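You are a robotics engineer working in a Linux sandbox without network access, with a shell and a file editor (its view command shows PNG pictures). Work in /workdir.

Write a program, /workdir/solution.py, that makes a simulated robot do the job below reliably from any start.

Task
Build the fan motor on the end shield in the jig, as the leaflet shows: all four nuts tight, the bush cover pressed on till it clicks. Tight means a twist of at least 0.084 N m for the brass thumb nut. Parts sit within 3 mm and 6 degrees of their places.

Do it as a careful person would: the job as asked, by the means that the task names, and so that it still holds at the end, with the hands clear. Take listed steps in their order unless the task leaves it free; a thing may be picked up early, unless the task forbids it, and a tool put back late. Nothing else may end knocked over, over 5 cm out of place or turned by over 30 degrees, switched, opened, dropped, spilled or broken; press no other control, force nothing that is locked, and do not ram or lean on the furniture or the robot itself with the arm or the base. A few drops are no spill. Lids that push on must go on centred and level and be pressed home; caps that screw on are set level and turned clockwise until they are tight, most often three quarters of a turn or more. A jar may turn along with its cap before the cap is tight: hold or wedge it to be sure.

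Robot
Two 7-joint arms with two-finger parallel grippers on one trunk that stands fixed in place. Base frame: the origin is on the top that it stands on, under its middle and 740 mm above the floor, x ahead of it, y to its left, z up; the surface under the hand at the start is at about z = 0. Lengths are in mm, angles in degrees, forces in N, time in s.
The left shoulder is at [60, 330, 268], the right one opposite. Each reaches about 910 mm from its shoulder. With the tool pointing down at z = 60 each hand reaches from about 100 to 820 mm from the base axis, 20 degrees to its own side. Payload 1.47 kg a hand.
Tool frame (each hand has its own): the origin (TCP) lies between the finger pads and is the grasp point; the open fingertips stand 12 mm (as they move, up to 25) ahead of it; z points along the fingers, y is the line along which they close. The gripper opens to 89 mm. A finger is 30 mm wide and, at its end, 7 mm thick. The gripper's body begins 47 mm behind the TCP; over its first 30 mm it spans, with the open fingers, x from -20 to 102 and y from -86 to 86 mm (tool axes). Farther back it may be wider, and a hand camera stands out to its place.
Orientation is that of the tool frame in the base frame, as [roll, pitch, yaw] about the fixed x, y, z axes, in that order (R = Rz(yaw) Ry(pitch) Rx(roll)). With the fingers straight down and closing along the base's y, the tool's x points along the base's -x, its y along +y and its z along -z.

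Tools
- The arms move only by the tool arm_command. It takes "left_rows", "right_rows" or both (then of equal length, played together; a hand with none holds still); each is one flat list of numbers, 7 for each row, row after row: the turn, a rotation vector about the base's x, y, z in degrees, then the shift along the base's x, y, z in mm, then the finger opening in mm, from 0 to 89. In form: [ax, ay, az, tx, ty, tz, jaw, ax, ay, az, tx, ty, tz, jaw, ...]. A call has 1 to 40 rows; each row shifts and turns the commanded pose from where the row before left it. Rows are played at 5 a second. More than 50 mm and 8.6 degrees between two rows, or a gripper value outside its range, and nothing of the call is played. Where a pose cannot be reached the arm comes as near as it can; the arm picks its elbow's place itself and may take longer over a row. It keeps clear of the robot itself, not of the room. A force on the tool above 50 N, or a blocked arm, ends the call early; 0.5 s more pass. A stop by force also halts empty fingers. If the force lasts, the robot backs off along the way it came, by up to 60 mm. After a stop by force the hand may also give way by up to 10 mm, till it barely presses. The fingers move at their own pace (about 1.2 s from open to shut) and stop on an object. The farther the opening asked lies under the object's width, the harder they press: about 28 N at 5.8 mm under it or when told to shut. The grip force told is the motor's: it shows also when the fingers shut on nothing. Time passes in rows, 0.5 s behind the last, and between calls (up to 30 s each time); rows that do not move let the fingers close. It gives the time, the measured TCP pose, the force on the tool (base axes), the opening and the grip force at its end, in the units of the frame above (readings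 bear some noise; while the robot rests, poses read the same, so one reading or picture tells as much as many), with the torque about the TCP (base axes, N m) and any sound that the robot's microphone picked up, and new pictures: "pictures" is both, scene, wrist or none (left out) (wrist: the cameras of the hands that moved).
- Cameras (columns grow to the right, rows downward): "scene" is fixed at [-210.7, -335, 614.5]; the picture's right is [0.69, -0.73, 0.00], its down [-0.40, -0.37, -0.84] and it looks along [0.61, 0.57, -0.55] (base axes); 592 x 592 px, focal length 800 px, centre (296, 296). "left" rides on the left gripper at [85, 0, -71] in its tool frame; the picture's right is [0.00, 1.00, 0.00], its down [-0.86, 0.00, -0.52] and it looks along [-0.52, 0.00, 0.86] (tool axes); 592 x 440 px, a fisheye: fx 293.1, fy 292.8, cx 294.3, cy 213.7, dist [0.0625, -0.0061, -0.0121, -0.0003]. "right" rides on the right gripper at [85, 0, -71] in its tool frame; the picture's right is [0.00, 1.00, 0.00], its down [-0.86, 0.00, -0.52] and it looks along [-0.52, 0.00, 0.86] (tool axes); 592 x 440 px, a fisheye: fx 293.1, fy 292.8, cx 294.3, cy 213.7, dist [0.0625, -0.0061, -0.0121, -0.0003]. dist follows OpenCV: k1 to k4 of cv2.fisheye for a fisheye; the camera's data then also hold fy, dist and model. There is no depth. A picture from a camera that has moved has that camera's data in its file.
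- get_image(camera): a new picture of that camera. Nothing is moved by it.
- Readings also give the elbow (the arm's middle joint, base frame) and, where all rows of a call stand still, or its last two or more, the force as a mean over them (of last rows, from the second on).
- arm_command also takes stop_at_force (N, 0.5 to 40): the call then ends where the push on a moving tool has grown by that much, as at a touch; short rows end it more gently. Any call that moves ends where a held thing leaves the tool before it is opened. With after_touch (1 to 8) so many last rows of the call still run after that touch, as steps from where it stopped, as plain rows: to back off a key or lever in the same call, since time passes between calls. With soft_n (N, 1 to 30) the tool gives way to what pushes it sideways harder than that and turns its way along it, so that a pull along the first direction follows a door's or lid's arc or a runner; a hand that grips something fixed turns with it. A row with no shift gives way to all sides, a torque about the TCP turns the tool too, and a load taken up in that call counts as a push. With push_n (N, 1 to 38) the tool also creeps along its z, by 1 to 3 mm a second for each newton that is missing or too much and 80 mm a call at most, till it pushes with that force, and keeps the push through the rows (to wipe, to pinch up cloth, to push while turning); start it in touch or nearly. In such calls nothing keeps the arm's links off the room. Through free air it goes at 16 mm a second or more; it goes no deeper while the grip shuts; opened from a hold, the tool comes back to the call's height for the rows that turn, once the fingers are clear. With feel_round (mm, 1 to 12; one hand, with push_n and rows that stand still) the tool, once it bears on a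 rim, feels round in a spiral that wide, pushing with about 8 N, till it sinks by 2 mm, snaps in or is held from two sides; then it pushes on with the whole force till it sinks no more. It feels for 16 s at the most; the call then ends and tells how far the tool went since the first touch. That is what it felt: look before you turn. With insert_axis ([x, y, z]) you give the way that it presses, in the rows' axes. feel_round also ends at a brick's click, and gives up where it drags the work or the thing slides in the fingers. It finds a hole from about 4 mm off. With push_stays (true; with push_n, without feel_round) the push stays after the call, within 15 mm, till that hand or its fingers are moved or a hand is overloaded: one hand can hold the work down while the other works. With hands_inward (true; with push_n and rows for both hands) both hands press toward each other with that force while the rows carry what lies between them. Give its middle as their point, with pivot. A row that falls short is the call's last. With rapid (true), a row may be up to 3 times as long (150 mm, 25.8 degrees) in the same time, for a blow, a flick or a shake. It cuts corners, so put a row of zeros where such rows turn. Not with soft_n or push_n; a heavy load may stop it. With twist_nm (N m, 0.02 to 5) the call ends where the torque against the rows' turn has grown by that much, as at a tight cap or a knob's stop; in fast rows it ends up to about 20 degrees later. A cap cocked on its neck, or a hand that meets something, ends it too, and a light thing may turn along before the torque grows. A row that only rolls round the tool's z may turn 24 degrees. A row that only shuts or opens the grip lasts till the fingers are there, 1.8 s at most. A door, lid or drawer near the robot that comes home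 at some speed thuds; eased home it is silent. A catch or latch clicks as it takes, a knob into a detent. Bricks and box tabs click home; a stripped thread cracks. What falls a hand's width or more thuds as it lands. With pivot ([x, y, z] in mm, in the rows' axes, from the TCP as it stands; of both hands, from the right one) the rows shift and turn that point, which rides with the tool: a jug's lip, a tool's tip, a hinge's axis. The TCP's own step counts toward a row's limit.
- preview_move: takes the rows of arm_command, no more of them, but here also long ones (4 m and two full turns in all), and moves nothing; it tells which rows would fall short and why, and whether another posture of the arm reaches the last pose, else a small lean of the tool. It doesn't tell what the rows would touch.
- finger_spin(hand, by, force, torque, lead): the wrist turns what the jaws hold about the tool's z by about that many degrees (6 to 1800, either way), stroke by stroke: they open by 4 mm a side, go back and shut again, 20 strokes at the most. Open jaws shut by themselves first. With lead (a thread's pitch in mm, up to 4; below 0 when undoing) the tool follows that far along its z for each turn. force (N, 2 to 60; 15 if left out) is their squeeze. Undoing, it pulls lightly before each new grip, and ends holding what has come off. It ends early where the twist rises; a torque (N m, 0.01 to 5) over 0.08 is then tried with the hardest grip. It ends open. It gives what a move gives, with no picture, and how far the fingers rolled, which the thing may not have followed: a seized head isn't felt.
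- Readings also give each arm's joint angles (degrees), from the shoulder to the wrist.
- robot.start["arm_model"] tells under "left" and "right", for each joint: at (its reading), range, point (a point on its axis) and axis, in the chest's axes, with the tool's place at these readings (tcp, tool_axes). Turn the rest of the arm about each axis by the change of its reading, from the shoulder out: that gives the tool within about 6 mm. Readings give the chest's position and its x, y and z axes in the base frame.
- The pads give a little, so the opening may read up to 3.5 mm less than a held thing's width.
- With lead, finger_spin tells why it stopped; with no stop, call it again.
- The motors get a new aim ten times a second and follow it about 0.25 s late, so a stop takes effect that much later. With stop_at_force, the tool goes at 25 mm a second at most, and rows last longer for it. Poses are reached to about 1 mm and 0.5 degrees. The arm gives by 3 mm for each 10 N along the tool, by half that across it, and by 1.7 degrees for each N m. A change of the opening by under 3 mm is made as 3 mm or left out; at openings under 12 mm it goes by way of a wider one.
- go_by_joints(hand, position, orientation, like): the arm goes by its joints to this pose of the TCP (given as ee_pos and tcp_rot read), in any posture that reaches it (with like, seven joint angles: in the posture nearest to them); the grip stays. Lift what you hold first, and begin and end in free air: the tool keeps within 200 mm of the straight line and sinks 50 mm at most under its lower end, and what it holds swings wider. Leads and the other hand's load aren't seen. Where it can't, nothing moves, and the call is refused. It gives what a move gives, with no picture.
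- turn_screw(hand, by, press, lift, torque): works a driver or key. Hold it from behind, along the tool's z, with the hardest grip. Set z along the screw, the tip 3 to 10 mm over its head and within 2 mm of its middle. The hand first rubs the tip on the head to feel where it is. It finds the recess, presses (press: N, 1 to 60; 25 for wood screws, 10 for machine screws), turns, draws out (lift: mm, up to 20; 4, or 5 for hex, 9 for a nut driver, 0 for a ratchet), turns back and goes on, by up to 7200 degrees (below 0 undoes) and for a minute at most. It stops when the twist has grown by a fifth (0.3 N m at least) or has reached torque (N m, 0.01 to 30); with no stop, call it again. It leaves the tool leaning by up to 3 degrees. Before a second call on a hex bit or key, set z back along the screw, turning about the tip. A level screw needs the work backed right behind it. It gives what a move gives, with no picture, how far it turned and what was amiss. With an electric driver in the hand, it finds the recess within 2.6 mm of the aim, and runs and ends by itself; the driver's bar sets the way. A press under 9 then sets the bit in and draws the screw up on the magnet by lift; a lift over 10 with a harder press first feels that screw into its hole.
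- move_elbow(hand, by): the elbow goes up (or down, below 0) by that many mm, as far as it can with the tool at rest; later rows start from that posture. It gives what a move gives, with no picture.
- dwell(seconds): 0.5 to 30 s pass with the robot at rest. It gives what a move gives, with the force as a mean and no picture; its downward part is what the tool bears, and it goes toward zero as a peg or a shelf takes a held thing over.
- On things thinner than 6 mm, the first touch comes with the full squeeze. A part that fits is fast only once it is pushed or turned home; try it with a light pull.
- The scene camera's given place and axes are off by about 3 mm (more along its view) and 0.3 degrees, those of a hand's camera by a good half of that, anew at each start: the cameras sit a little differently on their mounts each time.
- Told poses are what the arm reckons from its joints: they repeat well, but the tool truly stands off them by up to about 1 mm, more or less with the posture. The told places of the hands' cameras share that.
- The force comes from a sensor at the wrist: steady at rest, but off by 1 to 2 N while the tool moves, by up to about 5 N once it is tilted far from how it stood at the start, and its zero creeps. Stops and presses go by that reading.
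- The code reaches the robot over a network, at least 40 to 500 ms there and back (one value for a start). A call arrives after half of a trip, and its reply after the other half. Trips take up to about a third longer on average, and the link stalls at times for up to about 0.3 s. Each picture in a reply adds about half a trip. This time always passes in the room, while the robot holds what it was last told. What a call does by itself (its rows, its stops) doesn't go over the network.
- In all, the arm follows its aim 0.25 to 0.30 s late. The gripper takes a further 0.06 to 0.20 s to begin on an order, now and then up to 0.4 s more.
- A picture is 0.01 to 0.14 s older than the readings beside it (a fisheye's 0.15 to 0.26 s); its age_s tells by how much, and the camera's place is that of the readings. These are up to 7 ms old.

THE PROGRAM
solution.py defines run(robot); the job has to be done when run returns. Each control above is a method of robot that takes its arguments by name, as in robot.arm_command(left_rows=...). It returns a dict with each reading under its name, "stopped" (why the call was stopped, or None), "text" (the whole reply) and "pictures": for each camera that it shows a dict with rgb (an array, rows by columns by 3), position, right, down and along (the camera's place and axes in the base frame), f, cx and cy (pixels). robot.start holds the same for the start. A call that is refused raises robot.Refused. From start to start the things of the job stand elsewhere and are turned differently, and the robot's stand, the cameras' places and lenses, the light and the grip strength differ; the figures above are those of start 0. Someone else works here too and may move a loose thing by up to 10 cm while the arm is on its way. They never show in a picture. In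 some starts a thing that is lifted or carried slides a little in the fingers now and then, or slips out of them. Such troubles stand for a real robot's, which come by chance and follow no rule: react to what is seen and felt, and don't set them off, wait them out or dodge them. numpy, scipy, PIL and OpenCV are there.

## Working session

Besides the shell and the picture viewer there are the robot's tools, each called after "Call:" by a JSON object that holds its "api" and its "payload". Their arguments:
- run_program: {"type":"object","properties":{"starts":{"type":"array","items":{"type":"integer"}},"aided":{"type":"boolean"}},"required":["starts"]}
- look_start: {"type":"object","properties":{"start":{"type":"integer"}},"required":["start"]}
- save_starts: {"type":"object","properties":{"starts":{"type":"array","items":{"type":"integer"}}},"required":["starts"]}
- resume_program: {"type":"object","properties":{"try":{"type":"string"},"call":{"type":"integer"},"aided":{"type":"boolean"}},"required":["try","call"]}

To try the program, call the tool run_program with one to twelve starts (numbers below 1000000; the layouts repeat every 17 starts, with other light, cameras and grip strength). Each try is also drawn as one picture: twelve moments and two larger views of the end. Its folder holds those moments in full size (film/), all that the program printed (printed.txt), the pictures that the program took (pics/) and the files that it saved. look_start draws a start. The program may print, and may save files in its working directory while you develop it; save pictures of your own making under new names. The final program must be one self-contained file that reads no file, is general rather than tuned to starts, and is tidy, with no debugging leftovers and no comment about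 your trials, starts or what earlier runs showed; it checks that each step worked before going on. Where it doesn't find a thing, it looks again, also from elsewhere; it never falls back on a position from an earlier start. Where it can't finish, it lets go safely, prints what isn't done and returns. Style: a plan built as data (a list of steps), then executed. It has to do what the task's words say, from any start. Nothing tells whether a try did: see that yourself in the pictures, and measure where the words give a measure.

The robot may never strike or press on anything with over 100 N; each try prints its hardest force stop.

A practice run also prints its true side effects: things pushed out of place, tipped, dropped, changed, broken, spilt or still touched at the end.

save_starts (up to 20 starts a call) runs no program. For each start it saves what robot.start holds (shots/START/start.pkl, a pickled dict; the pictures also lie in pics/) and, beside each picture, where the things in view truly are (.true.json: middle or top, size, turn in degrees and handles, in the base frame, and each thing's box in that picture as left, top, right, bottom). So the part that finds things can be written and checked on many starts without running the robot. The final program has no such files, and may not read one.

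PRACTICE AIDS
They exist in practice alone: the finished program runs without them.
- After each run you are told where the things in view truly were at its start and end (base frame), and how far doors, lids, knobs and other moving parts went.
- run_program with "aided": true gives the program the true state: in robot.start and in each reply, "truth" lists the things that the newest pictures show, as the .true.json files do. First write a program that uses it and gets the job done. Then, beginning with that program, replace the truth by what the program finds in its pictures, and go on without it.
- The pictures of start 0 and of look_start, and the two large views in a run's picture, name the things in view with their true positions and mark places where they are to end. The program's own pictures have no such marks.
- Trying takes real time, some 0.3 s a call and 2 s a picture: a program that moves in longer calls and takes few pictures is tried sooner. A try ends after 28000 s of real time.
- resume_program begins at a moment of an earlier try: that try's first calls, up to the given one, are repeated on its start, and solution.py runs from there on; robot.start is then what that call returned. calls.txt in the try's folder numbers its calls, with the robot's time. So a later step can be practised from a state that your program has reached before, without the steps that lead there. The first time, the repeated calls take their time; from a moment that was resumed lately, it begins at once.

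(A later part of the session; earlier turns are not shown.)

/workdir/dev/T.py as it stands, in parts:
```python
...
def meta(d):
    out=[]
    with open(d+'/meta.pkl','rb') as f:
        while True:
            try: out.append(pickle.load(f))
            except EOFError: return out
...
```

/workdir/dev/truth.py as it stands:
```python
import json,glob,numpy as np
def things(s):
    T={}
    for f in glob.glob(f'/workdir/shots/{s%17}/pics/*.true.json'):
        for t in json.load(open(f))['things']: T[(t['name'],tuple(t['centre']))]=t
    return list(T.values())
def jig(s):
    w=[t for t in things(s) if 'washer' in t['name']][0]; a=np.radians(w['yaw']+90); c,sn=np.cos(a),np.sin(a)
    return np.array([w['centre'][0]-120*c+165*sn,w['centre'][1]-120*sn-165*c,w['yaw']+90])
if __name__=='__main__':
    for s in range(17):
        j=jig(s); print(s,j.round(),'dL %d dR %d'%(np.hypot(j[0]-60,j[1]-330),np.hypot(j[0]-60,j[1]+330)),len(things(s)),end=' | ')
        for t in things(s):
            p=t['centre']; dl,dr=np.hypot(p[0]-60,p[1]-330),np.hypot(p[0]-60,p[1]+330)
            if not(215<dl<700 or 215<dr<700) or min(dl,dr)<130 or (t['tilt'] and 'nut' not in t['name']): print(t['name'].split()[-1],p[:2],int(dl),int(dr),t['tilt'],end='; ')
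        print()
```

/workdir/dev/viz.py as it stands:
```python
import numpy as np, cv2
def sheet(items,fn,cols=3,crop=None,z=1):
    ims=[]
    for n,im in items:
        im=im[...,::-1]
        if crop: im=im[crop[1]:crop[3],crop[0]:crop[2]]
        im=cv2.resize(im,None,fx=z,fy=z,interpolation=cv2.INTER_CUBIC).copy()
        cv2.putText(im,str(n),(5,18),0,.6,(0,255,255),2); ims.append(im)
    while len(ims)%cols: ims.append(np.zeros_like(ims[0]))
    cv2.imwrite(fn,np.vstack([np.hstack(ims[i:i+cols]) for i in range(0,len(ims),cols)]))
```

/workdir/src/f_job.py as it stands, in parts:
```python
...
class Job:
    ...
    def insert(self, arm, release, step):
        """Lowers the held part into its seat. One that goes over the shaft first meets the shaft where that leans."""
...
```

```bash
cd /workdir; for f in runs/01[5-9]_*/log.txt runs/020_*/log.txt; do awk -v f=$(basename $(dirname $f)) '/^STEP/{s=$2" "$3} /TAKE/{t=$2" "$3" "$4 $5 $6 $7; k=0} /^  \. /{k++; last=$0} /TROUBLE fit.*(not in the fingers|did not close)/{sub(/F \[.*\] w/,"",last); sub(/stopped.*/,"",last); print f, s, "|", t, "| +"k, last}' $f; done | grep -v start96 | cut -c1-190; grep -h "LOAD shift" runs/01[5-9]_*/log.txt runs/020_*/log.txt | grep -v "shift \[0. 0. 0.\]" | cut -c1-170
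```

```text
015_start9 10 nut | r use nut@[428.6-179.98.5] | +7   . 623 1466s r 8r j0 [370.  -35.  128.7]  0.0 22.9 e19/-1 
016_start56 1 bush | l use bush@[626.7439.96.4]ax[0.0, | +8   . 102 186s l 5r j27 [626.8 440.7  68.3]  26.9 0.0 e22/48
016_start56 13 felt | l use feltring@[607.5296.522.9] | +8   . 713 1658s l 5r j39 [606.8 296.9  80.3]  38.4 0.0 e-6/-13 hardest press of base, trunk or arm so far: 35 N stops so far: 2
016_start58 2 felt | l use feltring@[419.7383.622.9] | +9   . 147 237s l 5r j39 [419.6 383.2  81.8]  39.1 0.1 e8/-4
016_start59 3 stator | l use stator@[309.361.220.3]ax[0.0, | +9   . 202 330s l 8r j70 [308.6 361.8  95.8]  70.5 0.0 e8/-22
016_start61 4 rotor | l use rotor@[389.6-13.515.2]ax[0.04, | +7   . 223 398s l 9r j0 [389.3 -12.   76.1]  0.0 9.7 e30/58 
016_start61 4 rotor | r use rotor@[377.125.615.2]ax[0.1, | +9   . 244 431s r 33r j0 [393.7   0.5 161.5]  0.0 20.3 e35/-48 heard: thud 
016_start61 11 nut | r use nut@[400.619.66.3]ax[0.7, | +9   . 618 1502s r 17r j0 [381.7 -43.4  62.8]  0.0 23.0 e16/-14 
016_start61 11 nut | r use nut@[409.4-11.78.] | +9   . 664 1567s r 19r j0 [370.6 -82.8  58.9]  0.0 22.8 e25/-22 
016_start64 8 nut | r use nut@[219.5115.36.3]ax[-0.34, | +8   . 305 525s r 6r j25 [222.9 126.3  67.6]  24.9 0.0 e13/-18 head pan, tilt: [-0.6, 64.3]
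016_start64 9 nut | r use nut@[454.2-400.18.5] | +9   . 422 816s r 18r j0 [274.   20.3 210.8]  0.0 22.4 e18/17 head pan, tilt: [-0.6, 64.3] heard: thud 
017_start64 8 nut | r use nut@[305.7-201.36.3] | +8   . 358 535s r go_by_joints [ 360.3 -137.2   67. ]  0.0 20.7 e-1/-1 
017_start70 8 nut | l use nut@[475.1-108.16.3] | +10   . 432 598s l go_by_joints [ 213.8 -166.5   59.7]  0.0 22.6 e3/-3 
020_start117 8 nut | l SHIFT nut@[219.9440.26.3]ax[-0.94, | +6   . 369 608s l go_by_joints [358.4 371.8  64. ]  0.0 20.6 e-1/1 
020_start86 10 nut | r use nut@[448.7-235.58.5] | +8   . 531 1096s r go_by_joints [357.  -68.4 153.8]  0.0 22.7 e5/3 heard: thud 
020_start86 10 nut | r use nut@[340.6-347.16.3] | +8   . 570 1146s r go_by_joints [ 453.2 -353.8   59.6]  0.0 20.5 e-2/8 
020_start86 11 nut | l use nut@[365.3-114.46.3] | +11   . 685 1444s l go_by_joints [428.9 468.1 234.9]  0.0 22.3 e-0/-3 heard: thud 
020_start97 8 nut | l use nut@[293.9-53.96.3]ax[-0.87, | +10   . 337 497s l go_by_joints [455.5  75.8  81.6]  0.0 23.0 e2/-12 
020_start98 10 nut | l SHIFT nut@[82.7177.56.3] | +4   . 483 1012s l 6r j0 [ 87.3 170.1  63.7]  0.0 22.3 e3/-4 
020_start98 11 nut | r use nut@[159.104.96.3]ax[0.84, | +5   . 672 1368s r 3r j0 [166.8 110.1 160.4]  0.0 20.0 e1/-0 heard: thud 
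 LOAD shift [-0.1  0.   0. ] lean -0.0 capacitor@[347.1 281.1 131. ] ax[0.0, 0.01, 1.0] yaw180 TRUE [347.0, 280.0, 131.0] yaw 90.0 tilt 1 z [115.0, 146.0]
 LOAD shift [-1.  -0.2  0.3] lean -2.6 bush@[281.7 264.4 120.2] ax[-0.04, -0.0, 1.0] yaw-90 TRUE [283.0, 264.0, 120.0] yaw -3.0 tilt 0 z [114.0, 127.0]
 LOAD shift [-0.2 -0.  -0. ] lean 0.0 felt ring@[276.2 264.2 117.2] ax[-0.0, -0.0, 1.0] yaw-90 TRUE [277.0, 264.0, 117.0] yaw -30.0 tilt 3 z [113.0, 121.0]
 LOAD shift [-0.3 -0.1 -0.7] lean -0.0 stator@[260.5 264.7 135.6] ax[-0.0, -0.01, 1.0] yaw-90 TRUE [262.0, 264.0, 135.0] yaw -180.0 tilt 1 z [114.0, 156.0]
 LOAD shift [-0.5  0.3 -0.3] lean -10.0 rotor@[331.3 396.9  78.9] ax[-0.0, 0.01, 1.0] yaw-76 TRUE [332.0, 397.0, 79.0] yaw -21.0 tilt 1 z [29.0, 129.0]
 LOAD shift [-0.7 -0.1 -0.1] lean -0.0 rotor@[284.4 264.2 163.9] ax[0.01, -0.0, 1.0] yaw-90 TRUE [285.0, 264.0, 164.0] yaw -36.0 tilt 0 z [115.0, 214.0]
 LOAD shift [-0.4  0.  -0.2] lean -0.0 spacer@[282.3 264.3 150.8] ax[0.0, -0.0, 1.0] yaw-91 TRUE [283.0, 264.0, 151.0] yaw -157.0 tilt 0 z [145.0, 157.0]
 LOAD shift [-0.9 -0.1 -0. ] lean -2.5 washer@[278.9 264.2 146.3] ax[-0.04, 0.0, 1.0] yaw-90 TRUE [280.0, 264.0, 146.0] yaw -60.0 tilt 1 z [145.0, 148.0]
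 LOAD shift [-0.3 -0.2 -0.2] lean -0.0 front shield@[262.  263.8 157.8] ax[0.0, 0.0, 1.0] yaw-90 TRUE [262.0, 264.0, 158.0] yaw 90.0 tilt 0 z [145.0, 170.0]
 LOAD shift [-1.  -0.1 -0.2] lean 88.0 nut@[237.9 -74.4  39.4] ax[-0.2, -0.27, 0.94] yaw-126 TRUE [237.0, -75.0, 41.0] yaw 48.0 tilt 22 z [30.0, 51.0]
 LOAD shift [-1.9 -0.1  1.2] lean -3.8 nut@[258.6 241.4 151.4] ax[-0.06, -0.0, 1.0] yaw-90 TRUE [261.0, 241.0, 153.0] yaw 115.0 tilt 0 z [144.0, 161.0]
 LOAD shift [ 0.   0.1 -0.4] lean 87.5 nut@[283.9  97.   40.3] ax[-0.17, 0.29, 0.94] yaw122 TRUE [282.0, 97.0, 42.0] yaw -54.0 tilt 22 z [31.0, 52.0]
 LOAD shift [-2.2 -0.1  1.9] lean -4.8 nut@[303.9 287.  151.2] ax[-0.08, -0.0, 1.0] yaw-90 TRUE [306.0, 287.0, 153.0] yaw -13.0 tilt 0 z [144.0, 161.0]
 LOAD shift [-0.5  0.1 -0.1] lean 88.0 nut@[378.4 -84.4  39.8] ax[0.32, -0.12, 0.94] yaw-22 TRUE [378.0, -84.0, 41.0] yaw 34.0 tilt 22 z [30.0, 53.0]
 LOAD shift [-0.3  0.2 -0.2] lean -0.0 nut@[276.8 270.7 153.5] ax[0.0, 0.0, 1.0] yaw-0 TRUE [276.0, 271.0, 153.0] yaw 82.0 tilt 0 z [145.0, 162.0]
 LOAD shift [ 0.3 -0.1 -0.9] lean -102.6 nut@[135.8  67.7  37.2] ax[-0.28, 0.96, -0.05] yaw-80 TRUE [135.0, 68.0, 36.0] yaw 1.0 tilt 90 z [29.0, 43.0]
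 LOAD shift [-0.4  0.1 -0.1] lean 87.4 nut@[149.2 102.1  40.6] ax[-0.25, 0.22, 0.94] yaw138 TRUE [148.0, 103.0, 42.0] yaw -13.0 tilt 22 z [31.0, 54.0]
 LOAD shift [-0.4  0.2 -0.2] lean -0.0 nut@[324.  224.4 153.3] ax[0.0, 0.0, 1.0] yaw-0 TRUE [323.0, 225.0, 153.0] yaw -3.0 tilt 0 z [145.0, 162.0]
 LOAD shift [-0.3 -0.  -0.1] lean -0.0 bush@[283.9 265.4 150.2] ax[-0.0, 0.0, 1.0] yaw-90 TRUE [285.0, 265.0, 150.0] yaw -44.0 tilt 0 z [144.0, 157.0]
 LOAD shift [-0.2 -0.1  0.3] lean -0.0 felt ring@[276.5 263.9 147.2] ax[0.0, 0.0, 1.0] yaw-90 TRUE [278.0, 264.0, 147.0] yaw -45.0 tilt 0 z [144.0, 150.0]
 LOAD shift [-0.3  0.2  0.1] lean 0.0 cover@[299.5 236.  153.1] ax[-0.0, -0.0, 1.0] yaw-0 TRUE [298.0, 237.0, 153.0] yaw -124.0 tilt 0 z [145.0, 162.0]
 LOAD shift [-0.1  0.1  0.2] lean -0.0 collar@[282.5 262.2 152.8] ax[0.0, 0.0, 1.0] yaw-90 TRUE [284.0, 262.0, 153.0] yaw 146.0 tilt 1 z [145.0, 161.0]
 LOAD shift [-0.1  0.2 -0.1] lean -20.0 capacitor@[ 126.5 -145.2   45.4] ax[0.01, -0.0, 1.0] yaw-81 TRUE [128.0, -144.0, 45.0] yaw 9.0 tilt 0 z [30.0, 61.0]
 LOAD shift [0.5 0.4 0.7] lean -0.0 capacitor@[346.   46.7 128.8] ax[-0.0, -0.0, 1.0] yaw-1 TRUE [346.0, 48.0, 130.0] yaw 89.0 tilt 1 z [114.0, 145.0]
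 LOAD shift [-0.1 -0.1 -0. ] lean -0.0 bush@[299.5  82.7 122. ] ax[0.01, 0.0, 1.0] yaw-180 TRUE [299.0, 82.0, 122.0] yaw -159.0 tilt 1 z [116.0, 129.0]
 LOAD shift [0.2 0.5 0.6] lean 0.0 felt ring@[299.7  87.8 117.7] ax[-0.01, 0.0, 1.0] yaw-180 TRUE [300.0, 86.0, 118.0] yaw 180.0 tilt 1 z [115.0, 122.0]
 LOAD shift [-0.2  0.2 -0.4] lean 0.0 stator@[261.1  63.9 136.2] ax[-0.0, -0.0, 1.0] yaw-90 TRUE [262.0, 64.0, 136.0] yaw -90.0 tilt 0 z [115.0, 157.0]
 LOAD shift [-0.   0.3 -0.4] lean 70.0 rotor@[577.6 384.7  78.5] ax[0.01, -0.0, 1.0] yaw-54 TRUE [578.0, 384.0, 79.0] yaw -178.0 tilt 0 z [30.0, 129.0]
 LOAD shift [-0.2 -0.5 -0.2] lean -0.0 rotor@[300.2  77.4 163.3] ax[-0.0, 0.01, 1.0] yaw-180 TRUE [300.0, 77.0, 164.0] yaw 86.0 tilt 1 z [114.0, 213.0]
 LOAD shift [-0.5  0.1  0.5] lean 2.6 spacer@[301.   82.  150.6] ax[-0.01, -0.05, 1.0] yaw-180 TRUE [301.0, 81.0, 151.0] yaw 117.0 tilt 0 z [145.0, 157.0]
 LOAD shift [-1.3  0.1  0.7] lean -2.5 washer@[300.3  86.7 145.6] ax[0.0, 0.05, 1.0] yaw-180 TRUE [300.0, 85.0, 147.0] yaw -165.0 tilt 0 z [145.0, 148.0]
 LOAD shift [-0.9  0.2  0.1] lean -20.0 front shield@[173.7  75.3  42.9] ax[-0.0, 0.0, 1.0] yaw-156 TRUE [174.0, 74.0, 43.0] yaw 24.0 tilt 1 z [30.0, 56.0]
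 LOAD shift [-0.2  0.5  0. ] lean -0.0 front shield@[301.8  25.  157.7] ax[-0.0, -0.0, 1.0] yaw0 TRUE [302.0, 25.0, 158.0] yaw 0.0 tilt 0 z [145.0, 170.0]
 LOAD shift [-0.9  0.2 -0.5] lean 87.5 nut@[ 201.9 -169.9   40.2] ax[-0.32, -0.1, 0.94] yaw-164 TRUE [201.0, -170.0, 41.0] yaw 12.0 tilt 22 z [31.0, 52.0]
 LOAD shift [-0.1  0.1  0.1] lean -0.0 nut@[276.6  57.2 152.9] ax[0.0, 0.0, 1.0] yaw-180 TRUE [276.0, 57.0, 153.0] yaw -2.0 tilt 0 z [145.0, 162.0]
 LOAD shift [-0.   0.1  0.1] lean 90.0 nut@[ 200.4 -171.    40.4] ax[-0.36, -0.11, 0.93] yaw-164 TRUE [200.0, -171.0, 42.0] yaw 16.0 tilt 22 z [31.0, 52.0]
 LOAD shift [-1.8  0.1  1.4] lean -3.9 nut@[304.8  87.2 152. ] ax[-0.07, 0.0, 1.0] yaw-90 TRUE [307.0, 87.0, 153.0] yaw 90.0 tilt 0 z [145.0, 162.0]
 LOAD shift [-0.5  0.1 -0.3] lean 90.0 nut@[374.8 -80.   39.4] ax[-0.06, 0.37, 0.93] yaw98 TRUE [375.0, -80.0, 40.0] yaw -79.0 tilt 22 z [30.0, 50.0]
 LOAD shift [-1.9  0.2  2.2] lean -5.6 nut@[276.8  68.9 150.9] ax[0.0, -0.11, 0.99] yaw-1 TRUE [277.0, 71.0, 153.0] yaw -26.0 tilt 1 z [145.0, 162.0]
 LOAD shift [-0.1  0.1  0.1] lean 90.0 nut@[375.4 -81.2  38.8] ax[-0.05, 0.37, 0.93] yaw98 TRUE [375.0, -81.0, 39.0] yaw -81.0 tilt 22 z [29.0, 50.0]
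 LOAD shift [0.  0.1 0.2] lean 0.0 nut@[322.   25.7 153.6] ax[-0.0, 0.0, 1.0] yaw-0 TRUE [322.0, 25.0, 154.0] yaw -30.0 tilt 0 z [145.0, 162.0]
 LOAD shift [-0.2  0.  -0.1] lean -0.0 bush@[299.3  81.5 152.3] ax[0.0, -0.0, 1.0] yaw180 TRUE [299.0, 81.0, 152.0] yaw 36.0 tilt 1 z [146.0, 159.0]
 LOAD shift [-0.2  0.3  0.2] lean -0.0 felt ring@[300.3  87.  147.2] ax[-0.0, 0.0, 1.0] yaw-180 TRUE [300.0, 86.0, 148.0] yaw -165.0 tilt 0 z [145.0, 151.0]
 LOAD shift [-0.   0.3  0.6] lean 0.0 cover@[300.8  36.4 152.6] ax[0.0, -0.0, 1.0] yaw0 TRUE [301.0, 36.0, 153.0] yaw 83.0 tilt 0 z [145.0, 162.0]
 LOAD shift [-0.3  0.  -0. ] lean -0.0 collar@[298.4  82.4 153.2] ax[0.0, -0.0, 1.0] yaw-180 TRUE [298.0, 82.0, 153.0] yaw -12.0 tilt 0 z [145.0, 161.0]
 LOAD shift [-0.3 -0.2 -0.4] lean -0.0 capacitor@[218.1  64.2 130.4] ax[-0.01, 0.0, 1.0] yaw180 TRUE [219.0, 64.0, 130.0] yaw 90.0 tilt 0 z [115.0, 146.0]
 LOAD shift [-0.1 -0.2  0.1] lean 0.0 bush@[200.4  46.7 120.6] ax[-0.0, -0.0, 1.0] yaw-0 TRUE [201.0, 48.0, 121.0] yaw -165.0 tilt 0 z [115.0, 128.0]
 LOAD shift [-0.2  0.2  0.2] lean 0.0 felt ring@[199.3  86.8 117.9] ax[-0.0, -0.0, 1.0] yaw180 TRUE [200.0, 86.0, 119.0] yaw -165.0 tilt 0 z [115.0, 122.0]
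 LOAD shift [-0.9  0.  -0.1] lean -0.0 stator@[159.6  65.1 135.7] ax[-0.01, 0.0, 1.0] yaw-90 TRUE [161.0, 66.0, 136.0] yaw -90.0 tilt 1 z [115.0, 157.0]
 LOAD shift [-0.6 -0.1  0. ] lean 0.0 rotor@[198.8  77.  163.8] ax[-0.0, -0.0, 1.0] yaw179 TRUE [199.0, 77.0, 164.0] yaw -24.0 tilt 0 z [115.0, 214.0]
 LOAD shift [-0.1 -0.1  0.1] lean 0.0 spacer@[198.7  46.1 151.2] ax[-0.0, -0.0, 1.0] yaw-1 TRUE [199.0, 46.0, 151.0] yaw -57.0 tilt 0 z [145.0, 157.0]
 LOAD shift [-1.2  0.3  0.9] lean -3.0 washer@[199.5  87.  145.1] ax[-0.0, 0.05, 1.0] yaw-180 TRUE [200.0, 85.0, 146.0] yaw -135.0 tilt 0 z [144.0, 147.0]
 LOAD shift [-0.3  0.2 -0.2] lean -0.0 front shield@[199.2 102.7 157.4] ax[-0.0, 0.0, 1.0] yaw-180 TRUE [200.0, 103.0, 157.0] yaw -180.0 tilt 0 z [145.0, 170.0]
 LOAD shift [-0.6 -0.1 -0.3] lean 87.5 nut@[ 467.3 -162.9   39.1] ax[-0.12, 0.31, 0.94] yaw112 TRUE [467.0, -162.0, 40.0] yaw -71.0 tilt 22 z [29.0, 50.0]
 LOAD shift [-2.4 -0.1  2. ] lean -5.3 nut@[175.6  21.3 151.8] ax[0.0, -0.09, 1.0] yaw-1 TRUE [176.0, 23.0, 154.0] yaw -5.0 tilt 0 z [145.0, 162.0]
 LOAD shift [-0.7 -0.2 -0.1] lean 87.4 nut@[ 467.2 -162.9   39.9] ax[-0.13, 0.3, 0.94] yaw112 TRUE [467.0, -162.0, 41.0] yaw -65.0 tilt 21 z [31.0, 52.0]
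 LOAD shift [-1.3 -0.2  0.6] lean 1.9 nut@[223.   69.4 152.9] ax[-0.0, 0.03, 1.0] yaw-0 TRUE [223.0, 70.0, 153.0] yaw 4.0 tilt 0 z [145.0, 162.0]
 LOAD shift [-0.1 -0.1  0. ] lean -100.0 nut@[ 86.5 149.2  36.1] ax[-1.0, 0.06, -0.0] yaw-4 TRUE [88.0, 149.0, 36.0] yaw 89.0 tilt 90 z [29.0, 44.0]
 LOAD shift [-0.6 -0.   0. ] lean -0.0 capacitor@[346.   80.7 130.2] ax[-0.0, -0.0, 1.0] yaw180 TRUE [346.0, 79.0, 130.0] yaw 90.0 tilt 1 z [115.0, 146.0]
 LOAD shift [-0.3  0.5 -0. ] lean -0.0 bush@[299.2  83.  120.9] ax[0.0, 0.0, 1.0] yaw-180 TRUE [300.0, 82.0, 121.0] yaw 141.0 tilt 0 z [115.0, 128.0]
 LOAD shift [ 0.  -0.1  0. ] lean 0.0 felt ring@[300.7  88.4 117.1] ax[0.0, -0.01, 1.0] yaw-180 TRUE [421.0, 284.0, 23.0] yaw -71.0 tilt 0 z [20.0, 26.0]
 LOAD shift [ 0.4 -0.1  1.5] lean 0.0 stator@[261.6  64.8 133.9] ax[0.01, 0.0, 1.0] yaw-90 TRUE [262.0, 66.0, 132.0] yaw -90.0 tilt 1 z [111.0, 153.0]
 LOAD shift [0.1 0.4 0.1] lean 90.0 rotor@[355.7 186.1  45. ] ax[0.9, -0.44, -0.01] yaw154 TRUE [357.0, 186.0, 43.0] yaw 63.0 tilt 94 z [21.0, 64.0]
 LOAD shift [-0.4  0.3 -0.2] lean 70.0 rotor@[537.1 379.8  78.6] ax[-0.0, -0.0, 1.0] yaw-54 TRUE [538.0, 380.0, 80.0] yaw 47.0 tilt 1 z [30.0, 129.0]
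 LOAD shift [-0.4  0.1 -0.2] lean 0.0 rotor@[300.5  77.6 163.6] ax[-0.01, -0.0, 1.0] yaw-180 TRUE [301.0, 77.0, 164.0] yaw -49.0 tilt 0 z [114.0, 213.0]
 LOAD shift [-1.5  0.1  1.4] lean 2.8 spacer@[299.8  82.8 149.6] ax[-0.0, -0.05, 1.0] yaw180 TRUE [300.0, 81.0, 151.0] yaw 59.0 tilt 0 z [145.0, 157.0]
 LOAD shift [ 0.6  0.1 -0.3] lean 14.7 spacer@[293.4 -43.9  36.1] ax[0.11, -0.17, 0.98] yaw-148 TRUE [293.0, -43.0, 40.0] yaw 70.0 tilt 60 z [28.0, 52.0]
 LOAD shift [-0.9  0.3  0.6] lean 87.2 spacer@[395.7 -67.9  37.8] ax[0.25, 0.21, 0.95] yaw40 TRUE [396.0, -68.0, 39.0] yaw -157.0 tilt 22 z [30.0, 48.0]
 LOAD shift [-0.3 -0.1 -0.3] lean 0.0 spacer@[300.   46.2 151.8] ax[-0.0, -0.0, 1.0] yaw-0 TRUE [300.0, 48.0, 152.0] yaw -106.0 tilt 1 z [146.0, 158.0]
 LOAD shift [-1.4  0.3  0.6] lean -3.3 washer@[299.7  85.3 146.7] ax[0.0, 0.06, 1.0] yaw-180 TRUE [300.0, 84.0, 147.0] yaw -165.0 tilt 0 z [146.0, 149.0]
 LOAD shift [-0.1  0.3 -0.3] lean 0.0 front shield@[300.2 103.1 157.1] ax[0.0, -0.0, 1.0] yaw180 TRUE [300.0, 103.0, 157.0] yaw -90.0 tilt 0 z [144.0, 170.0]
 LOAD shift [ 0.   0.1 -0.4] lean 87.9 nut@[396.9 -67.8  40.1] ax[0.34, 0.06, 0.94] yaw10 TRUE [398.0, -68.0, 41.0] yaw -168.0 tilt 23 z [31.0, 52.0]
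 LOAD shift [-0.3 -0.1 -0.1] lean -0.0 nut@[277.5  23.7 153.4] ax[0.01, 0.0, 1.0] yaw0 TRUE [278.0, 25.0, 154.0] yaw -118.0 tilt 1 z [145.0, 162.0]
 LOAD shift [-0.1  0.1 -0.1] lean 90.0 nut@[397.5 -68.1  40.9] ax[0.37, 0.06, 0.93] yaw10 TRUE [398.0, -68.0, 42.0] yaw -165.0 tilt 23 z [32.0, 53.0]
 LOAD shift [-0.4 -0.1 -0.2] lean 0.0 nut@[321.8  69.1 153.9] ax[0.01, -0.0, 1.0] yaw0 TRUE [322.0, 71.0, 154.0] yaw -115.0 tilt 0 z [145.0, 162.0]
 LOAD shift [-0.3 -0.1 -0.1] lean -90.0 nut@[ 406.5 -120.8   35.6] ax[-0.0, 1.0, -0.0] yaw-117 TRUE [407.0, -122.0, 36.0] yaw 110.0 tilt 90 z [29.0, 42.0]
 LOAD shift [-0.  -0.1 -0.5] lean 87.9 nut@[ 433.  -182.    40.9] ax[0.27, -0.21, 0.94] yaw-38 TRUE [434.0, -183.0, 42.0] yaw 159.0 tilt 22 z [31.0, 53.0]
 LOAD shift [-0.1 -0.  -0. ] lean -90.0 nut@[422.6  14.3  37.3] ax[0.67, 0.75, -0.0] yaw-105 TRUE [422.0, 13.0, 38.0] yaw 129.0 tilt 90 z [31.0, 44.0]
 LOAD shift [-0.3  0.1 -0.3] lean 90.0 nut@[ 338.7 -111.1   40.2] ax[0.38, 0.02, 0.93] yaw2 TRUE [339.0, -111.0, 42.0] yaw -141.0 tilt 23 z [31.0, 53.0]
 LOAD shift [-0.1 -0.1 -0.1] lean -0.0 nut@[276.5  68.6 154.1] ax[-0.01, -0.01, 1.0] yaw0 TRUE [277.0, 70.0, 154.0] yaw -102.0 tilt 1 z [145.0, 163.0]
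 LOAD shift [-0.6  0.1  0.3] lean 87.5 nut@[ 338.7 -111.3   39.9] ax[0.33, 0.01, 0.94] yaw2 TRUE [339.0, -111.0, 41.0] yaw -156.0 tilt 22 z [30.0, 52.0]
 LOAD shift [-0.4 -0.2  4.2] lean 2.4 nut@[322.5  22.7 149. ] ax[0.01, 0.04, 1.0] yaw0 TRUE [323.0, 24.0, 148.0] yaw -105.0 tilt 1 z [140.0, 157.0]
 LOAD shift [-0.2 -0.1  0. ] lean -0.0 bush@[300.1  45.1 150.9] ax[-0.0, -0.0, 1.0] yaw-1 TRUE [300.0, 47.0, 151.0] yaw -165.0 tilt 0 z [145.0, 158.0]
 LOAD shift [-0.1  0.2  0.1] lean -0.0 felt ring@[299.8  86.6 147.3] ax[0.0, -0.0, 1.0] yaw180 TRUE [300.0, 86.0, 148.0] yaw -163.0 tilt 0 z [144.0, 151.0]
 LOAD shift [ 0.2 -0.2 -0. ] lean -0.0 cover@[299.4  37.8 153.2] ax[-0.0, -0.01, 1.0] yaw-0 TRUE [300.0, 40.0, 153.0] yaw -70.0 tilt 0 z [145.0, 162.0]
 LOAD shift [-0.1  0.  -0.1] lean -0.0 collar@[299.   44.9 152.6] ax[0.0, -0.01, 1.0] yaw0 TRUE [299.0, 47.0, 153.0] yaw -123.0 tilt 1 z [145.0, 161.0]
 LOAD shift [ 0.   0.  -1.6] lean 0.0 nut@[211.7 289.8 155.6] ax[-0.0, 0.0, 1.0] yaw-90 TRUE [211.0, 290.0, 154.0] yaw 120.0 tilt 0 z [145.0, 162.0]
 LOAD shift [ 0.  0. -2.] lean 0.0 rotor@[248.8  -1.1 166.2] ax[0.01, -0.0, 1.0] yaw-0 TRUE [249.0, 0.0, 164.0] yaw 158.0 tilt 0 z [115.0, 214.0]
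 LOAD shift [ 0.   0.  -1.8] lean 0.0 washer@[249.3  35.5 148.3] ax[0.01, 0.0, 1.0] yaw180 TRUE [249.0, 36.0, 147.0] yaw -147.0 tilt 1 z [145.0, 149.0]
 LOAD shift [0.  0.  2.8] lean 0.0 front shield@[250.4 -24.7 154.9] ax[0.01, -0.0, 1.0] yaw-0 TRUE [251.0, -25.0, 155.0] yaw 180.0 tilt 1 z [142.0, 167.0]
 LOAD shift [ 0.   0.  -1.3] lean -0.0 washer@[279.2 165.4 147.6] ax[0.01, -0.0, 1.0] yaw-90 TRUE [280.0, 165.0, 146.0] yaw -90.0 tilt 0 z [145.0, 148.0]
 LOAD shift [ 0.   0.  -1.7] lean -0.0 bush@[315.4 198.9 124. ] ax[-0.0, 0.0, 1.0] yaw-135 TRUE [315.0, 199.0, 123.0] yaw 3.0 tilt 0 z [116.0, 129.0]
 LOAD shift [ 0.   0.  -1.3] lean 0.0 felt ring@[311.3 202.4 119.3] ax[0.01, -0.0, 1.0] yaw-135 TRUE [311.0, 202.0, 118.0] yaw 104.0 tilt 1 z [115.0, 121.0]
 LOAD shift [ 0.   0.  -2.5] lean 0.0 rotor@[317.5 195.2 166.2] ax[-0.0, 0.0, 1.0] yaw-135 TRUE [317.0, 195.0, 164.0] yaw -122.0 tilt 0 z [114.0, 213.0]
 LOAD shift [ 0.   0.  -1.5] lean -0.0 rotor@[249.4 101.8 165.3] ax[-0.01, -0.01, 1.0] yaw-0 TRUE [249.0, 103.0, 164.0] yaw 1.0 tilt 1 z [114.0, 214.0]
 LOAD shift [ 0.   0.  -1.9] lean -0.0 nut@[257.  136.1 155.2] ax[0.0, -0.0, 1.0] yaw-90 TRUE [257.0, 136.0, 153.0] yaw 119.0 tilt 0 z [145.0, 162.0]
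 LOAD shift [ 0.   0.  -1.3] lean -0.0 nut@[209.5 138.4 154.7] ax[0.0, 0.0, 1.0] yaw-90 TRUE [208.0, 139.0, 154.0] yaw -120.0 tilt 1 z [145.0, 162.0]
 LOAD shift [ 0.   0.  -1.4] lean -0.0 collar@[249.7 132.3 154.4] ax[0.0, -0.0, 1.0] yaw-180 TRUE [250.0, 131.0, 155.0] yaw -77.0 tilt 0 z [147.0, 163.0]
 LOAD shift [ 0.   0.  -1.8] lean 0.0 rotor@[299.2  78.2 166.3] ax[0.0, -0.0, 1.0] yaw180 TRUE [299.0, 77.0, 165.0] yaw -142.0 tilt 0 z [115.0, 214.0]
 LOAD shift [ 0.   0.  -1.3] lean -0.0 nut@[276.1 103.7 154.3] ax[-0.0, 0.0, 1.0] yaw180 TRUE [276.0, 103.0, 153.0] yaw 32.0 tilt 0 z [145.0, 162.0]
 LOAD shift [ 0.  0. -2.] lean 0.0 rotor@[249.6  26.8 166.4] ax[0.0, -0.0, 1.0] yaw-180 TRUE [250.0, 27.0, 165.0] yaw 173.0 tilt 0 z [115.0, 214.0]
 LOAD shift [ 0.  0. -2.] lean -0.0 nut@[349.4 198.6 155.4] ax[0.0, -0.0, 1.0] yaw-135 TRUE [349.0, 199.0, 154.0] yaw 75.0 tilt 0 z [145.0, 162.0]
 LOAD shift [ 0.   0.  -2.2] lean -0.0 rotor@[250.1  -1.3 166.3] ax[0.0, 0.0, 1.0] yaw-0 TRUE [250.0, -1.0, 164.0] yaw -128.0 tilt 0 z [115.0, 214.0]
 LOAD shift [ 0.   0.  -1.2] lean -0.0 spacer@[233.  213.6 152.4] ax[-0.0, 0.0, 1.0] yaw-89 TRUE [234.0, 214.0, 152.0] yaw 49.0 tilt 0 z [146.0, 158.0]
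 LOAD shift [ 0.   0.  -2.1] lean -0.0 nut@[256.2 191.4 155.4] ax[0.0, -0.0, 1.0] yaw-90 TRUE [256.0, 191.0, 154.0] yaw 130.0 tilt 0 z [145.0, 162.0]
 LOAD shift [ 0.   0.  -2.8] lean 0.0 rotor@[199.4  76.6 167.3] ax[-0.0, 0.0, 1.0] yaw180 TRUE [199.0, 77.0, 165.0] yaw -24.0 tilt 0 z [115.0, 214.0]
 LOAD shift [ 0.   0.  -2.1] lean 0.0 rotor@[249.9  26.1 166. ] ax[0.0, -0.0, 1.0] yaw-180 TRUE [250.0, 26.0, 164.0] yaw 174.0 tilt 0 z [115.0, 214.0]
 LOAD shift [ 0.   0.  -1.5] lean -0.0 bush@[315.7 199.7 152.7] ax[0.0, 0.0, 1.0] yaw-135 TRUE [316.0, 199.0, 151.0] yaw 59.0 tilt 0 z [145.0, 158.0]
 LOAD shift [ 0.   0.  -1.3] lean -0.0 bush@[282.2 264.1 123.5] ax[0.0, 0.0, 1.0] yaw-90 TRUE [283.0, 264.0, 123.0] yaw 102.0 tilt 0 z [116.0, 129.0]
 LOAD shift [ 0.   0.  -1.5] lean 0.0 spacer@[283.3 264.2 152.6] ax[-0.0, -0.0, 1.0] yaw-90 TRUE [284.0, 264.0, 152.0] yaw -156.0 tilt 0 z [146.0, 158.0]
 LOAD shift [ 0.   0.  -1.6] lean -0.0 bush@[299.9  82.3 122.9] ax[-0.0, -0.0, 1.0] yaw180 TRUE [300.0, 83.0, 121.0] yaw 163.0 tilt 0 z [115.0, 128.0]
 LOAD shift [ 0.   0.  -1.9] lean 0.0 rotor@[299.5  50.2 165.9] ax[0.0, -0.01, 1.0] yaw0 TRUE [300.0, 50.0, 165.0] yaw 71.0 tilt 0 z [115.0, 214.0]
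 LOAD shift [ 0.   0.  -1.4] lean 0.0 collar@[313.4 200.2 154.5] ax[0.0, 0.0, 1.0] yaw-135 TRUE [313.0, 201.0, 153.0] yaw -96.0 tilt 0 z [145.0, 161.0]
 LOAD shift [ 0.   0.  -1.3] lean -0.0 bush@[199.   46.4 122.5] ax[0.0, -0.0, 1.0] yaw-1 TRUE [199.0, 47.0, 121.0] yaw 179.0 tilt 0 z [114.0, 128.0]
 LOAD shift [ 0.   0.  -1.3] lean -0.0 rotor@[199.3  78.3 165.4] ax[0.0, 0.0, 1.0] yaw180 TRUE [200.0, 78.0, 164.0] yaw -24.0 tilt 1 z [115.0, 214.0]
 LOAD shift [ 0.   0.  -1.2] lean 0.0 nut@[211.2 291.  154.8] ax[-0.01, 0.0, 1.0] yaw-90 TRUE [212.0, 291.0, 154.0] yaw 28.0 tilt 0 z [145.0, 162.0]
 LOAD shift [ 0.   0.  -1.5] lean -0.0 nut@[256.3 290.9 154.9] ax[0.0, 0.01, 1.0] yaw-90 TRUE [257.0, 291.0, 153.0] yaw -165.0 tilt 0 z [145.0, 162.0]
 LOAD shift [ 0.   0.  -1.2] lean -0.0 front shield@[211.7 213.9 158.6] ax[0.0, 0.0, 1.0] yaw-90 TRUE [212.0, 214.0, 157.0] yaw -90.0 tilt 0 z [145.0, 170.0]
 LOAD shift [ 0.   0.  -2.1] lean 0.0 rotor@[198.9  77.4 166.5] ax[0.0, -0.0, 1.0] yaw180 TRUE [199.0, 77.0, 165.0] yaw -24.0 tilt 0 z [115.0, 214.0]
 LOAD shift [ 0.   0.  -1.2] lean 0.0 nut@[222.6  70.3 154.8] ax[0.0, 0.0, 1.0] yaw-1 TRUE [223.0, 70.0, 154.0] yaw -1.0 tilt 0 z [146.0, 163.0]
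 LOAD shift [ 0.   0.  -1.5] lean -0.0 rotor@[318.7 196.  165.7] ax[-0.0, 0.0, 1.0] yaw-135 TRUE [319.0, 196.0, 164.0] yaw 107.0 tilt 0 z [115.0, 214.0]
 LOAD shift [0.  0.  3.4] lean 0.0 capacitor@[345.2  81.8 126.9] ax[-0.0, 0.0, 1.0] yaw-180 TRUE [345.0, 80.0, 128.0] yaw 90.0 tilt 1 z [112.0, 143.0]
 LOAD shift [0. 0. 7.] lean 0.0 stator@[260.3  64.5 128.8] ax[-0.0, 0.0, 1.0] yaw-90 TRUE [261.0, 64.0, 129.0] yaw 90.0 tilt 0 z [108.0, 150.0]
```

```bash
cd /workdir; for f in runs/01[5-9]_*/log.txt runs/020_*/log.txt; do awk -v f=$(basename $(dirname $f)) '/^STEP/{s=$2" "$3} /TAKE/{t=$3; k=""; on=0} /^  \. .* 3r j0 \[/{on=1; k=""} /^  \. /&&on&&!/preview/{p=$0; sub(/^[^[]*\[ */,"",p); sub(/\].*/,"",p); gsub(/\.[0-9]*/,"",p); gsub(/ +/,",",p); k=k" "$3"("p")"} /TROUBLE fit.*(not in the fingers)/{print f, s, t, k; getline; for(i=0;i<60&&getline>0;i++) if(/INSPECT/){sub(/.*TRUE/,"   landed"); print; break}}' $f; done | cut -c1-220 | grep -v "felt\|bush \|stator\|washer"
```

```text
015_start9 10 nut use 
   landed [411.0, 107.0, 7.0] yaw 11.0 tilt 90 z [0.0, 13.0]
016_start61 4 rotor use  396s(388,4,30) 398s(389,-12,76)
   landed [374.0, -22.0, 16.0] yaw 178.0 tilt 90 z [-6.0, 38.0]
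016_start61 4 rotor use  427s(376,7,31) 429s(377,30,93) 431s(393,0,161)
   landed [378.0, 0.0, 16.0] yaw 171.0 tilt 90 z [-6.0, 37.0]
016_start61 11 nut use  1498s(408,27,26) 1500s(407,27,68) 1502s(381,-43,62)
   landed [410.0, -10.0, 9.0] yaw 0.0 tilt 180 z [0.0, 17.0]
016_start61 11 nut use  1561s(415,-2,26,) 1563s(414,-2,72) 1567s(370,-82,58)
   landed [393.0, -89.0, 7.0] yaw -109.0 tilt 90 z [-1.0, 15.0]
016_start64 9 nut use  810s(454,-399,32) 811s(453,-400,72) 816s(274,20,210)
   landed [83.0, 177.0, 7.0] yaw -58.0 tilt 90 z [0.0, 13.0]
017_start64 8 nut use  531s(313,-209,26) 532s(312,-209,67) 535s(360,-137,67,)
   landed [281.0, -278.0, 7.0] yaw -30.0 tilt 90 z [0.0, 13.0]
017_start70 8 nut use  592s(468,-117,25) 594s(469,-117,68) 596s(213,-166,59) 597s(214,-166,59) 598s(213,-166,59)
   landed [342.0, -97.0, 7.0] yaw -132.0 tilt 90 z [0.0, 13.0]
020_start117 8 nut SHIFT  603s(223,439,28) 605s(230,436,67) 608s(358,371,64,)
   landed [162.0, 153.0, 7.0] yaw 173.0 tilt 90 z [0.0, 13.0]
020_start86 10 nut use  1091s(448,-235,32) 1093s(449,-235,72) 1095s(449,-236,122) 1096s(357,-68,153)
   landed [233.0, -334.0, 7.0] yaw 111.0 tilt 90 z [0.0, 13.0]
020_start86 10 nut use  1138s(340,-358,26) 1140s(339,-357,67) 1144s(453,-354,59) 1146s(453,-353,59)
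   landed [424.0, -399.0, 7.0] yaw -32.0 tilt 90 z [-1.0, 15.0]
020_start86 11 nut use  1432s(359,-123,27,) 1434s(360,-123,67) 1436s(359,-123,234) 1438s(506,185,235) 1440s(429,468,234) 1441s(429,468,234) 1443s(429,467,235) 1444s(428,468,234)
   landed [430.0, 456.0, 7.0] yaw -8.0 tilt 90 z [-3.0, 16.0]
020_start96 4 rotor use  323s(306,329,103) 324s(306,328,142)
   landed [306.0, 329.0, 50.0] yaw 152.0 tilt 0 z [0.0, 99.0]
   landed [565.0, 409.0, 2.0] yaw 73.0 tilt 180 z [0.0, 3.0]
   landed [486.0, 254.0, 2.0] yaw -57.0 tilt 0 z [0.0, 3.0]
020_start97 8 nut use  487s(284,-59,27) 489s(284,-59,68) 490s(284,-59,85) 492s(457,71,85,) 493s(457,72,85) 495s(458,73,85) 497s(455,75,81)
   landed [416.0, 129.0, 7.0] yaw -5.0 tilt 90 z [0.0, 13.0]
020_start98 10 nut SHIFT  1010s(81,179,30) 1012s(87,170,63)
   landed [281.0, -278.0, 7.0] yaw -30.0 tilt 90 z [0.0, 13.0]
020_start98 11 nut use  1368s(166,110,160)
   landed [202.0, 129.0, 9.0] yaw 142.0 tilt 0 z [0.0, 17.0]
```

```bash
cd /workdir; grep -E "TAKE|TROUBLE|STEP|END" runs/016_start64/log.txt | awk '/STEP 9/{f=1} f' | cut -c1-150 | head -20; tail -30 runs/016_start64/printed.txt | cut -c1-200 | tail -5; ls runs/016_start64; python3 - <<'E'
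import sys; sys.path.insert(0,'/workdir/dev')
import truth as TR
print([(t['name'],t['centre']) for t in TR.things(13) if 'nut' in t['name'] or 'bush' in t['name']])
E
```

```text
STEP 9 nut call 359 t 740 real 1411
 TAKE r use nut@[ 281.3 -277.8    6.3] ax[0.87, -0.49, 0.0] yaw-29 [ 11. 235.  27. -41.  -0.] > [ 37. 394.  28.  61.  68.]
 OPEN_END 0.69 true True
 TAKE r use nut@[ 282.7 -278.6    6.3] ax[-0.88, 0.48, 0.0] yaw151 [ 15. 221.  27. 136.  -0.] > [-11. 394.  28.  61.  68.]
 TAKE r use nut@[ 454.2 -400.1    8.5] ax[0.0, -0.0, 1.0] yaw50 [-10. 400.  32.   0.   0.] > [ 60. 424. 116.  30.   0.]
 TROUBLE fit the nut is not in the fingers
STEP 9 nut call 422 t 816 real 1483
 TAKE l SHIFT nut@[ 82.6 177.6   6.3] ax[0.53, -0.85, 0.0] yaw-58 [-82. 151.  30.  24. -20.] > [-74. 285.  30.   0. -20.]
 TAKE l use nut@[140.1  52.3   6.3] ax[0.28, -0.96, 0.0] yaw-163 [-74. 300.  27.   0.  -0.] > [-88. 440.  28. -92.  68.]
 OPEN_END 0.56 true True
 TAKE l use nut@[140.3  52.3   6.3] ax[-0.27, 0.96, 0.0] yaw106 [-74. 300.  27.  -0.  -0.] > [-88. 440.  28. -92.  68.]
 OPEN_END 0.60 true False
 TAKE r use nut@[145.6  87.8   6.3] ax[-0.69, 0.72, 0.0] yaw134 [ 80. 433.  27.  54.   0.] > [ 37. 394.  28.  61.  68.]
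 OPEN_END 0.08 true False
 TAKE r use nut@[375.  -84.6   8.5] ax[-0.0, 0.0, 1.0] yaw98 [ 38. 399.  32.   0.  -0.] > [ 60. 424. 116.  30.   0.]
 OPEN_END 0.04 true False
STEP 10 nut call 549 t 1135 real 2057
 TAKE r use nut@[140.   51.9   6.3] ax[-0.25, 0.97, 0.0] yaw104 [ 79. 400.  27.  25.  -0.] > [ 37. 394.  28.  61.  68.]
 TAKE r use nut@[375.7 -84.6   8.5] ax[0.0, -0.0, 1.0] yaw98 [ 38. 400.  32.  -0.  -0.] > [ 66. 403. 116.  24.   0.]
STEP 11 nut call 603 t 1370 real 2661
Trying again: the nut is not to be seen.
Trying again: the nut is not to be seen.
Trying again: the nut is not to be seen.
Trying again: the nut is not to be seen.
Stopped: the nut is not to be seen. Not fitted: nut, bush, felt ring, cover, collar.
calls.txt
film
film.png
log.txt
meta.pkl
pics
printed.txt
solution.py
[('bronze bush', [266.0, -133.0, 7.0]), ('bronze bush', [100.0, 256.0, 7.0]), ('brass thumb nut', [83.0, 177.0, 7.0]), ('brass thumb nut', [281.0, -278.0, 7.0]), ('brass thumb nut', [306.0, -203.0, 7.0]), ('brass thumb nut', [220.0, 115.0, 7.0]), ('black bush cover', [379.0, -361.0, 8.0])]
```

```bash
cd /workdir/dev; python3 - <<'E'
from T import *
M=[m for m in meta('/workdir/runs/016_start64') if m['kind']=='shot' and m['n']>420]
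seen={}
for m in M:
    for t in m['truth'] or []:
        if 'nut' in t['name']: seen.setdefault((tuple(t['centre']),t['tilt']),m['n'])
for k,v in seen.items():
    if k[0][2]<100: print(k,v)
E
```

```text
((83.0, 177.0, 7.0), 90) 430
((361.0, -4.0, 7.0), 90) 430
((227.0, -9.0, 92.0), 0) 430
((144.0, 87.0, 7.0), 90) 430
((140.0, 52.0, 7.0), 90) 452
((146.0, 88.0, 7.0), 90) 452
((375.0, -85.0, 9.0), 0) 523
((273.0, 37.0, 92.0), 0) 549
((376.0, -85.0, 9.0), 0) 579
((227.0, 37.0, 92.0), 0) 603
```

```bash
cd /workdir; for s in 0 1 2 3 4 5 6 7 8 12 13 14 15; do echo -n "$s: "; for f in runs/017_*/log.txt runs/020_*/log.txt; do awk -v S=$s '/^STEP/{s=$2} s==S&&/INSERTED/{printf "%s ",$3}' $f; done; echo; done; for f in runs/020_start{86,88,91}/log.txt; do awk '/^STEP/{s=$2} s==1&&(/push_n|TOUCH/)' $f | cut -c1-170; done;  grep -h "push_n=.*snap" runs/017*/log.txt runs/020*/log.txt | grep -o "push_n=[0-9]*" | sort | uniq -c
```

```text
0: -0.0 0.1 0.0 -0.2 -0.3 0.4 0.2 -0.1 -0.2 0.0 0.2 -0.1 0.1 0.2 -0.3 -0.2 0.1 0.3 0.1 0.1 0.1 -0.4 0.0 
1: -1.2 -1.8 -0.5 -2.1 -2.4 -1.6 -1.0 -0.3 -2.3 -1.7 -0.6 -2.4 -1.2 -1.8 0.3 -0.3 -2.6 -1.8 -2.3 -1.8 -0.6 -2.3 -2.2 
2: -4.4 -4.6 -4.3 -4.2 -1.6 -4.1 -3.3 -1.4 -4.1 -1.9 -3.7 -4.0 -1.0 -0.0 -4.2 -2.9 -2.8 1.0 -0.5 -1.5 0.2 -0.6 -3.6 
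3: -0.3 -0.3 -1.1 -0.5 -0.3 -0.4 -0.2 -0.6 -0.5 -0.4 -3.0 -0.2 -0.3 -0.5 -0.7 -0.6 -0.5 -0.3 -0.3 -0.5 -0.5 -0.3 -0.3 
4: 1.1 -0.1 0.3 0.9 0.6 -0.5 -0.3 -0.2 0.4 0.3 -0.1 0.1 0.4 -0.5 -0.1 -0.3 -1.7 -0.6 0.1 -0.4 0.1 -0.7 -1.1 
5: 6.0 5.7 6.1 5.9 5.5 6.1 6.1 5.5 5.3 5.5 5.5 5.1 5.8 5.5 5.3 5.7 5.3 6.0 6.1 5.5 4.6 5.2 6.0 
6: -0.9 -0.8 -0.1 -1.0 -1.0 -0.8 -0.7 -0.9 -0.9 -0.1 -0.9 -0.9 -0.3 -1.1 -0.6 -1.1 -1.1 -1.1 -0.9 -1.1 -1.0 -1.0 
7: 0.0 0.3 0.7 0.1 0.3 -0.1 -0.3 0.3 -0.1 -0.1 0.5 0.1 0.2 -0.0 0.1 0.2 0.2 1.0 0.0 0.2 0.3 -0.2 
8: 3.9 4.1 4.3 4.3 4.3 4.6 2.1 4.2 4.2 4.2 4.2 2.1 3.8 4.0 4.2 5.4 2.8 3.8 4.3 4.1 4.1 3.4 
12: -1.3 -2.1 -2.6 0.2 -1.7 -1.9 -0.8 0.3 -1.3 -2.3 -1.4 -2.0 -1.8 -1.3 -1.4 -2.4 -2.1 -2.5 
13: -4.1 -4.4 -2.4 -2.1 -2.5 -1.0 -5.0 -1.1 -3.9 -3.9 -2.0 -3.2 -3.8 -3.6 -3.4 -0.9 -2.8 -2.7 
14: 1.4 1.6 1.4 1.7 1.6 1.0 1.0 1.2 1.4 1.1 1.4 1.0 1.4 1.5 2.0 1.3 1.1 1.3 
15: -0.6 -0.6 -0.6 -0.8 -0.5 -0.4 -0.3 0.4 -0.6 -0.4 -1.6 -0.4 -0.5 -0.3 -0.8 -0.7 -0.9 -0.5 
  . 112 185s l 8r j0 stop_at=4 [250.3  13.3  59. ] F [-0.3  0.1  0.3] w 16.0 27.4 e3/0 TOUCH
  . 113 200s l 3r j0 push_n=20 feel_ro=2.5 [249.1  12.8  54.2] F [ 0.2  0.6 -0.3] w 16.0 28.3 e4/1 the left tool went since the first touch: [-1.3, -0.5, -4.8] stopped in
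  . 119 210s l 6r j12 push_n=25 [249.2  11.   61.7] F [-6.3  8.1 24.4] w 8.2 3.4 e4/0
  . 120 170s l 16r j0 stop_at=2 [204.7  98.   33.1] F [ 0.   0.4 -0.1] w 15.7 27.6 e2/-1 TOUCH
  . 141 194s l 8r j0 stop_at=4 [249.2 213.8  59.1] F [0.1 0.  0.1] w 15.7 27.9 e-0/1 TOUCH
  . 142 202s l 3r j0 push_n=20 feel_ro=2.5 [248.3 214.8  54.7] F [ 0.   0.1 -0.3] w 15.7 28.3 e-1/2 the left tool went since the first touch: [-0.9, 1.1, -4.4] stopped in
  . 148 211s l 6r j12 push_n=25 [249.5 213.8  61.3] F [-8.1  5.6 25.8] w 12.8 2.5 e0/-0
  . 118 236s r 8r j0 stop_at=4 [200.6  64.3  59.5] F [0.  0.1 0.6] w 16.0 27.5 e6/-5 TOUCH
  . 119 252s r 3r j0 push_n=20 feel_ro=2.5 [201.7  63.3  54.7] F [ 0.  -0.2  0.8] w 16.0 27.7 e8/-5 the right tool went since the first touch: [1.1, -1.0, -4.6] stopped i
  . 124 261s r 11r j12 stop_at=4 [201.8  63.1  62.8] F [ 0.  -0.1  0.7] w 12.0 0.0 e8/-4 TOUCH
  . 125 264s r 6r j12 push_n=25 [203.6  66.4  61.8] F [-1.  -6.3 23.3] w 7.5 4.4 e8/-5
      1 push_n=15
     14 push_n=25
      3 push_n=32
```

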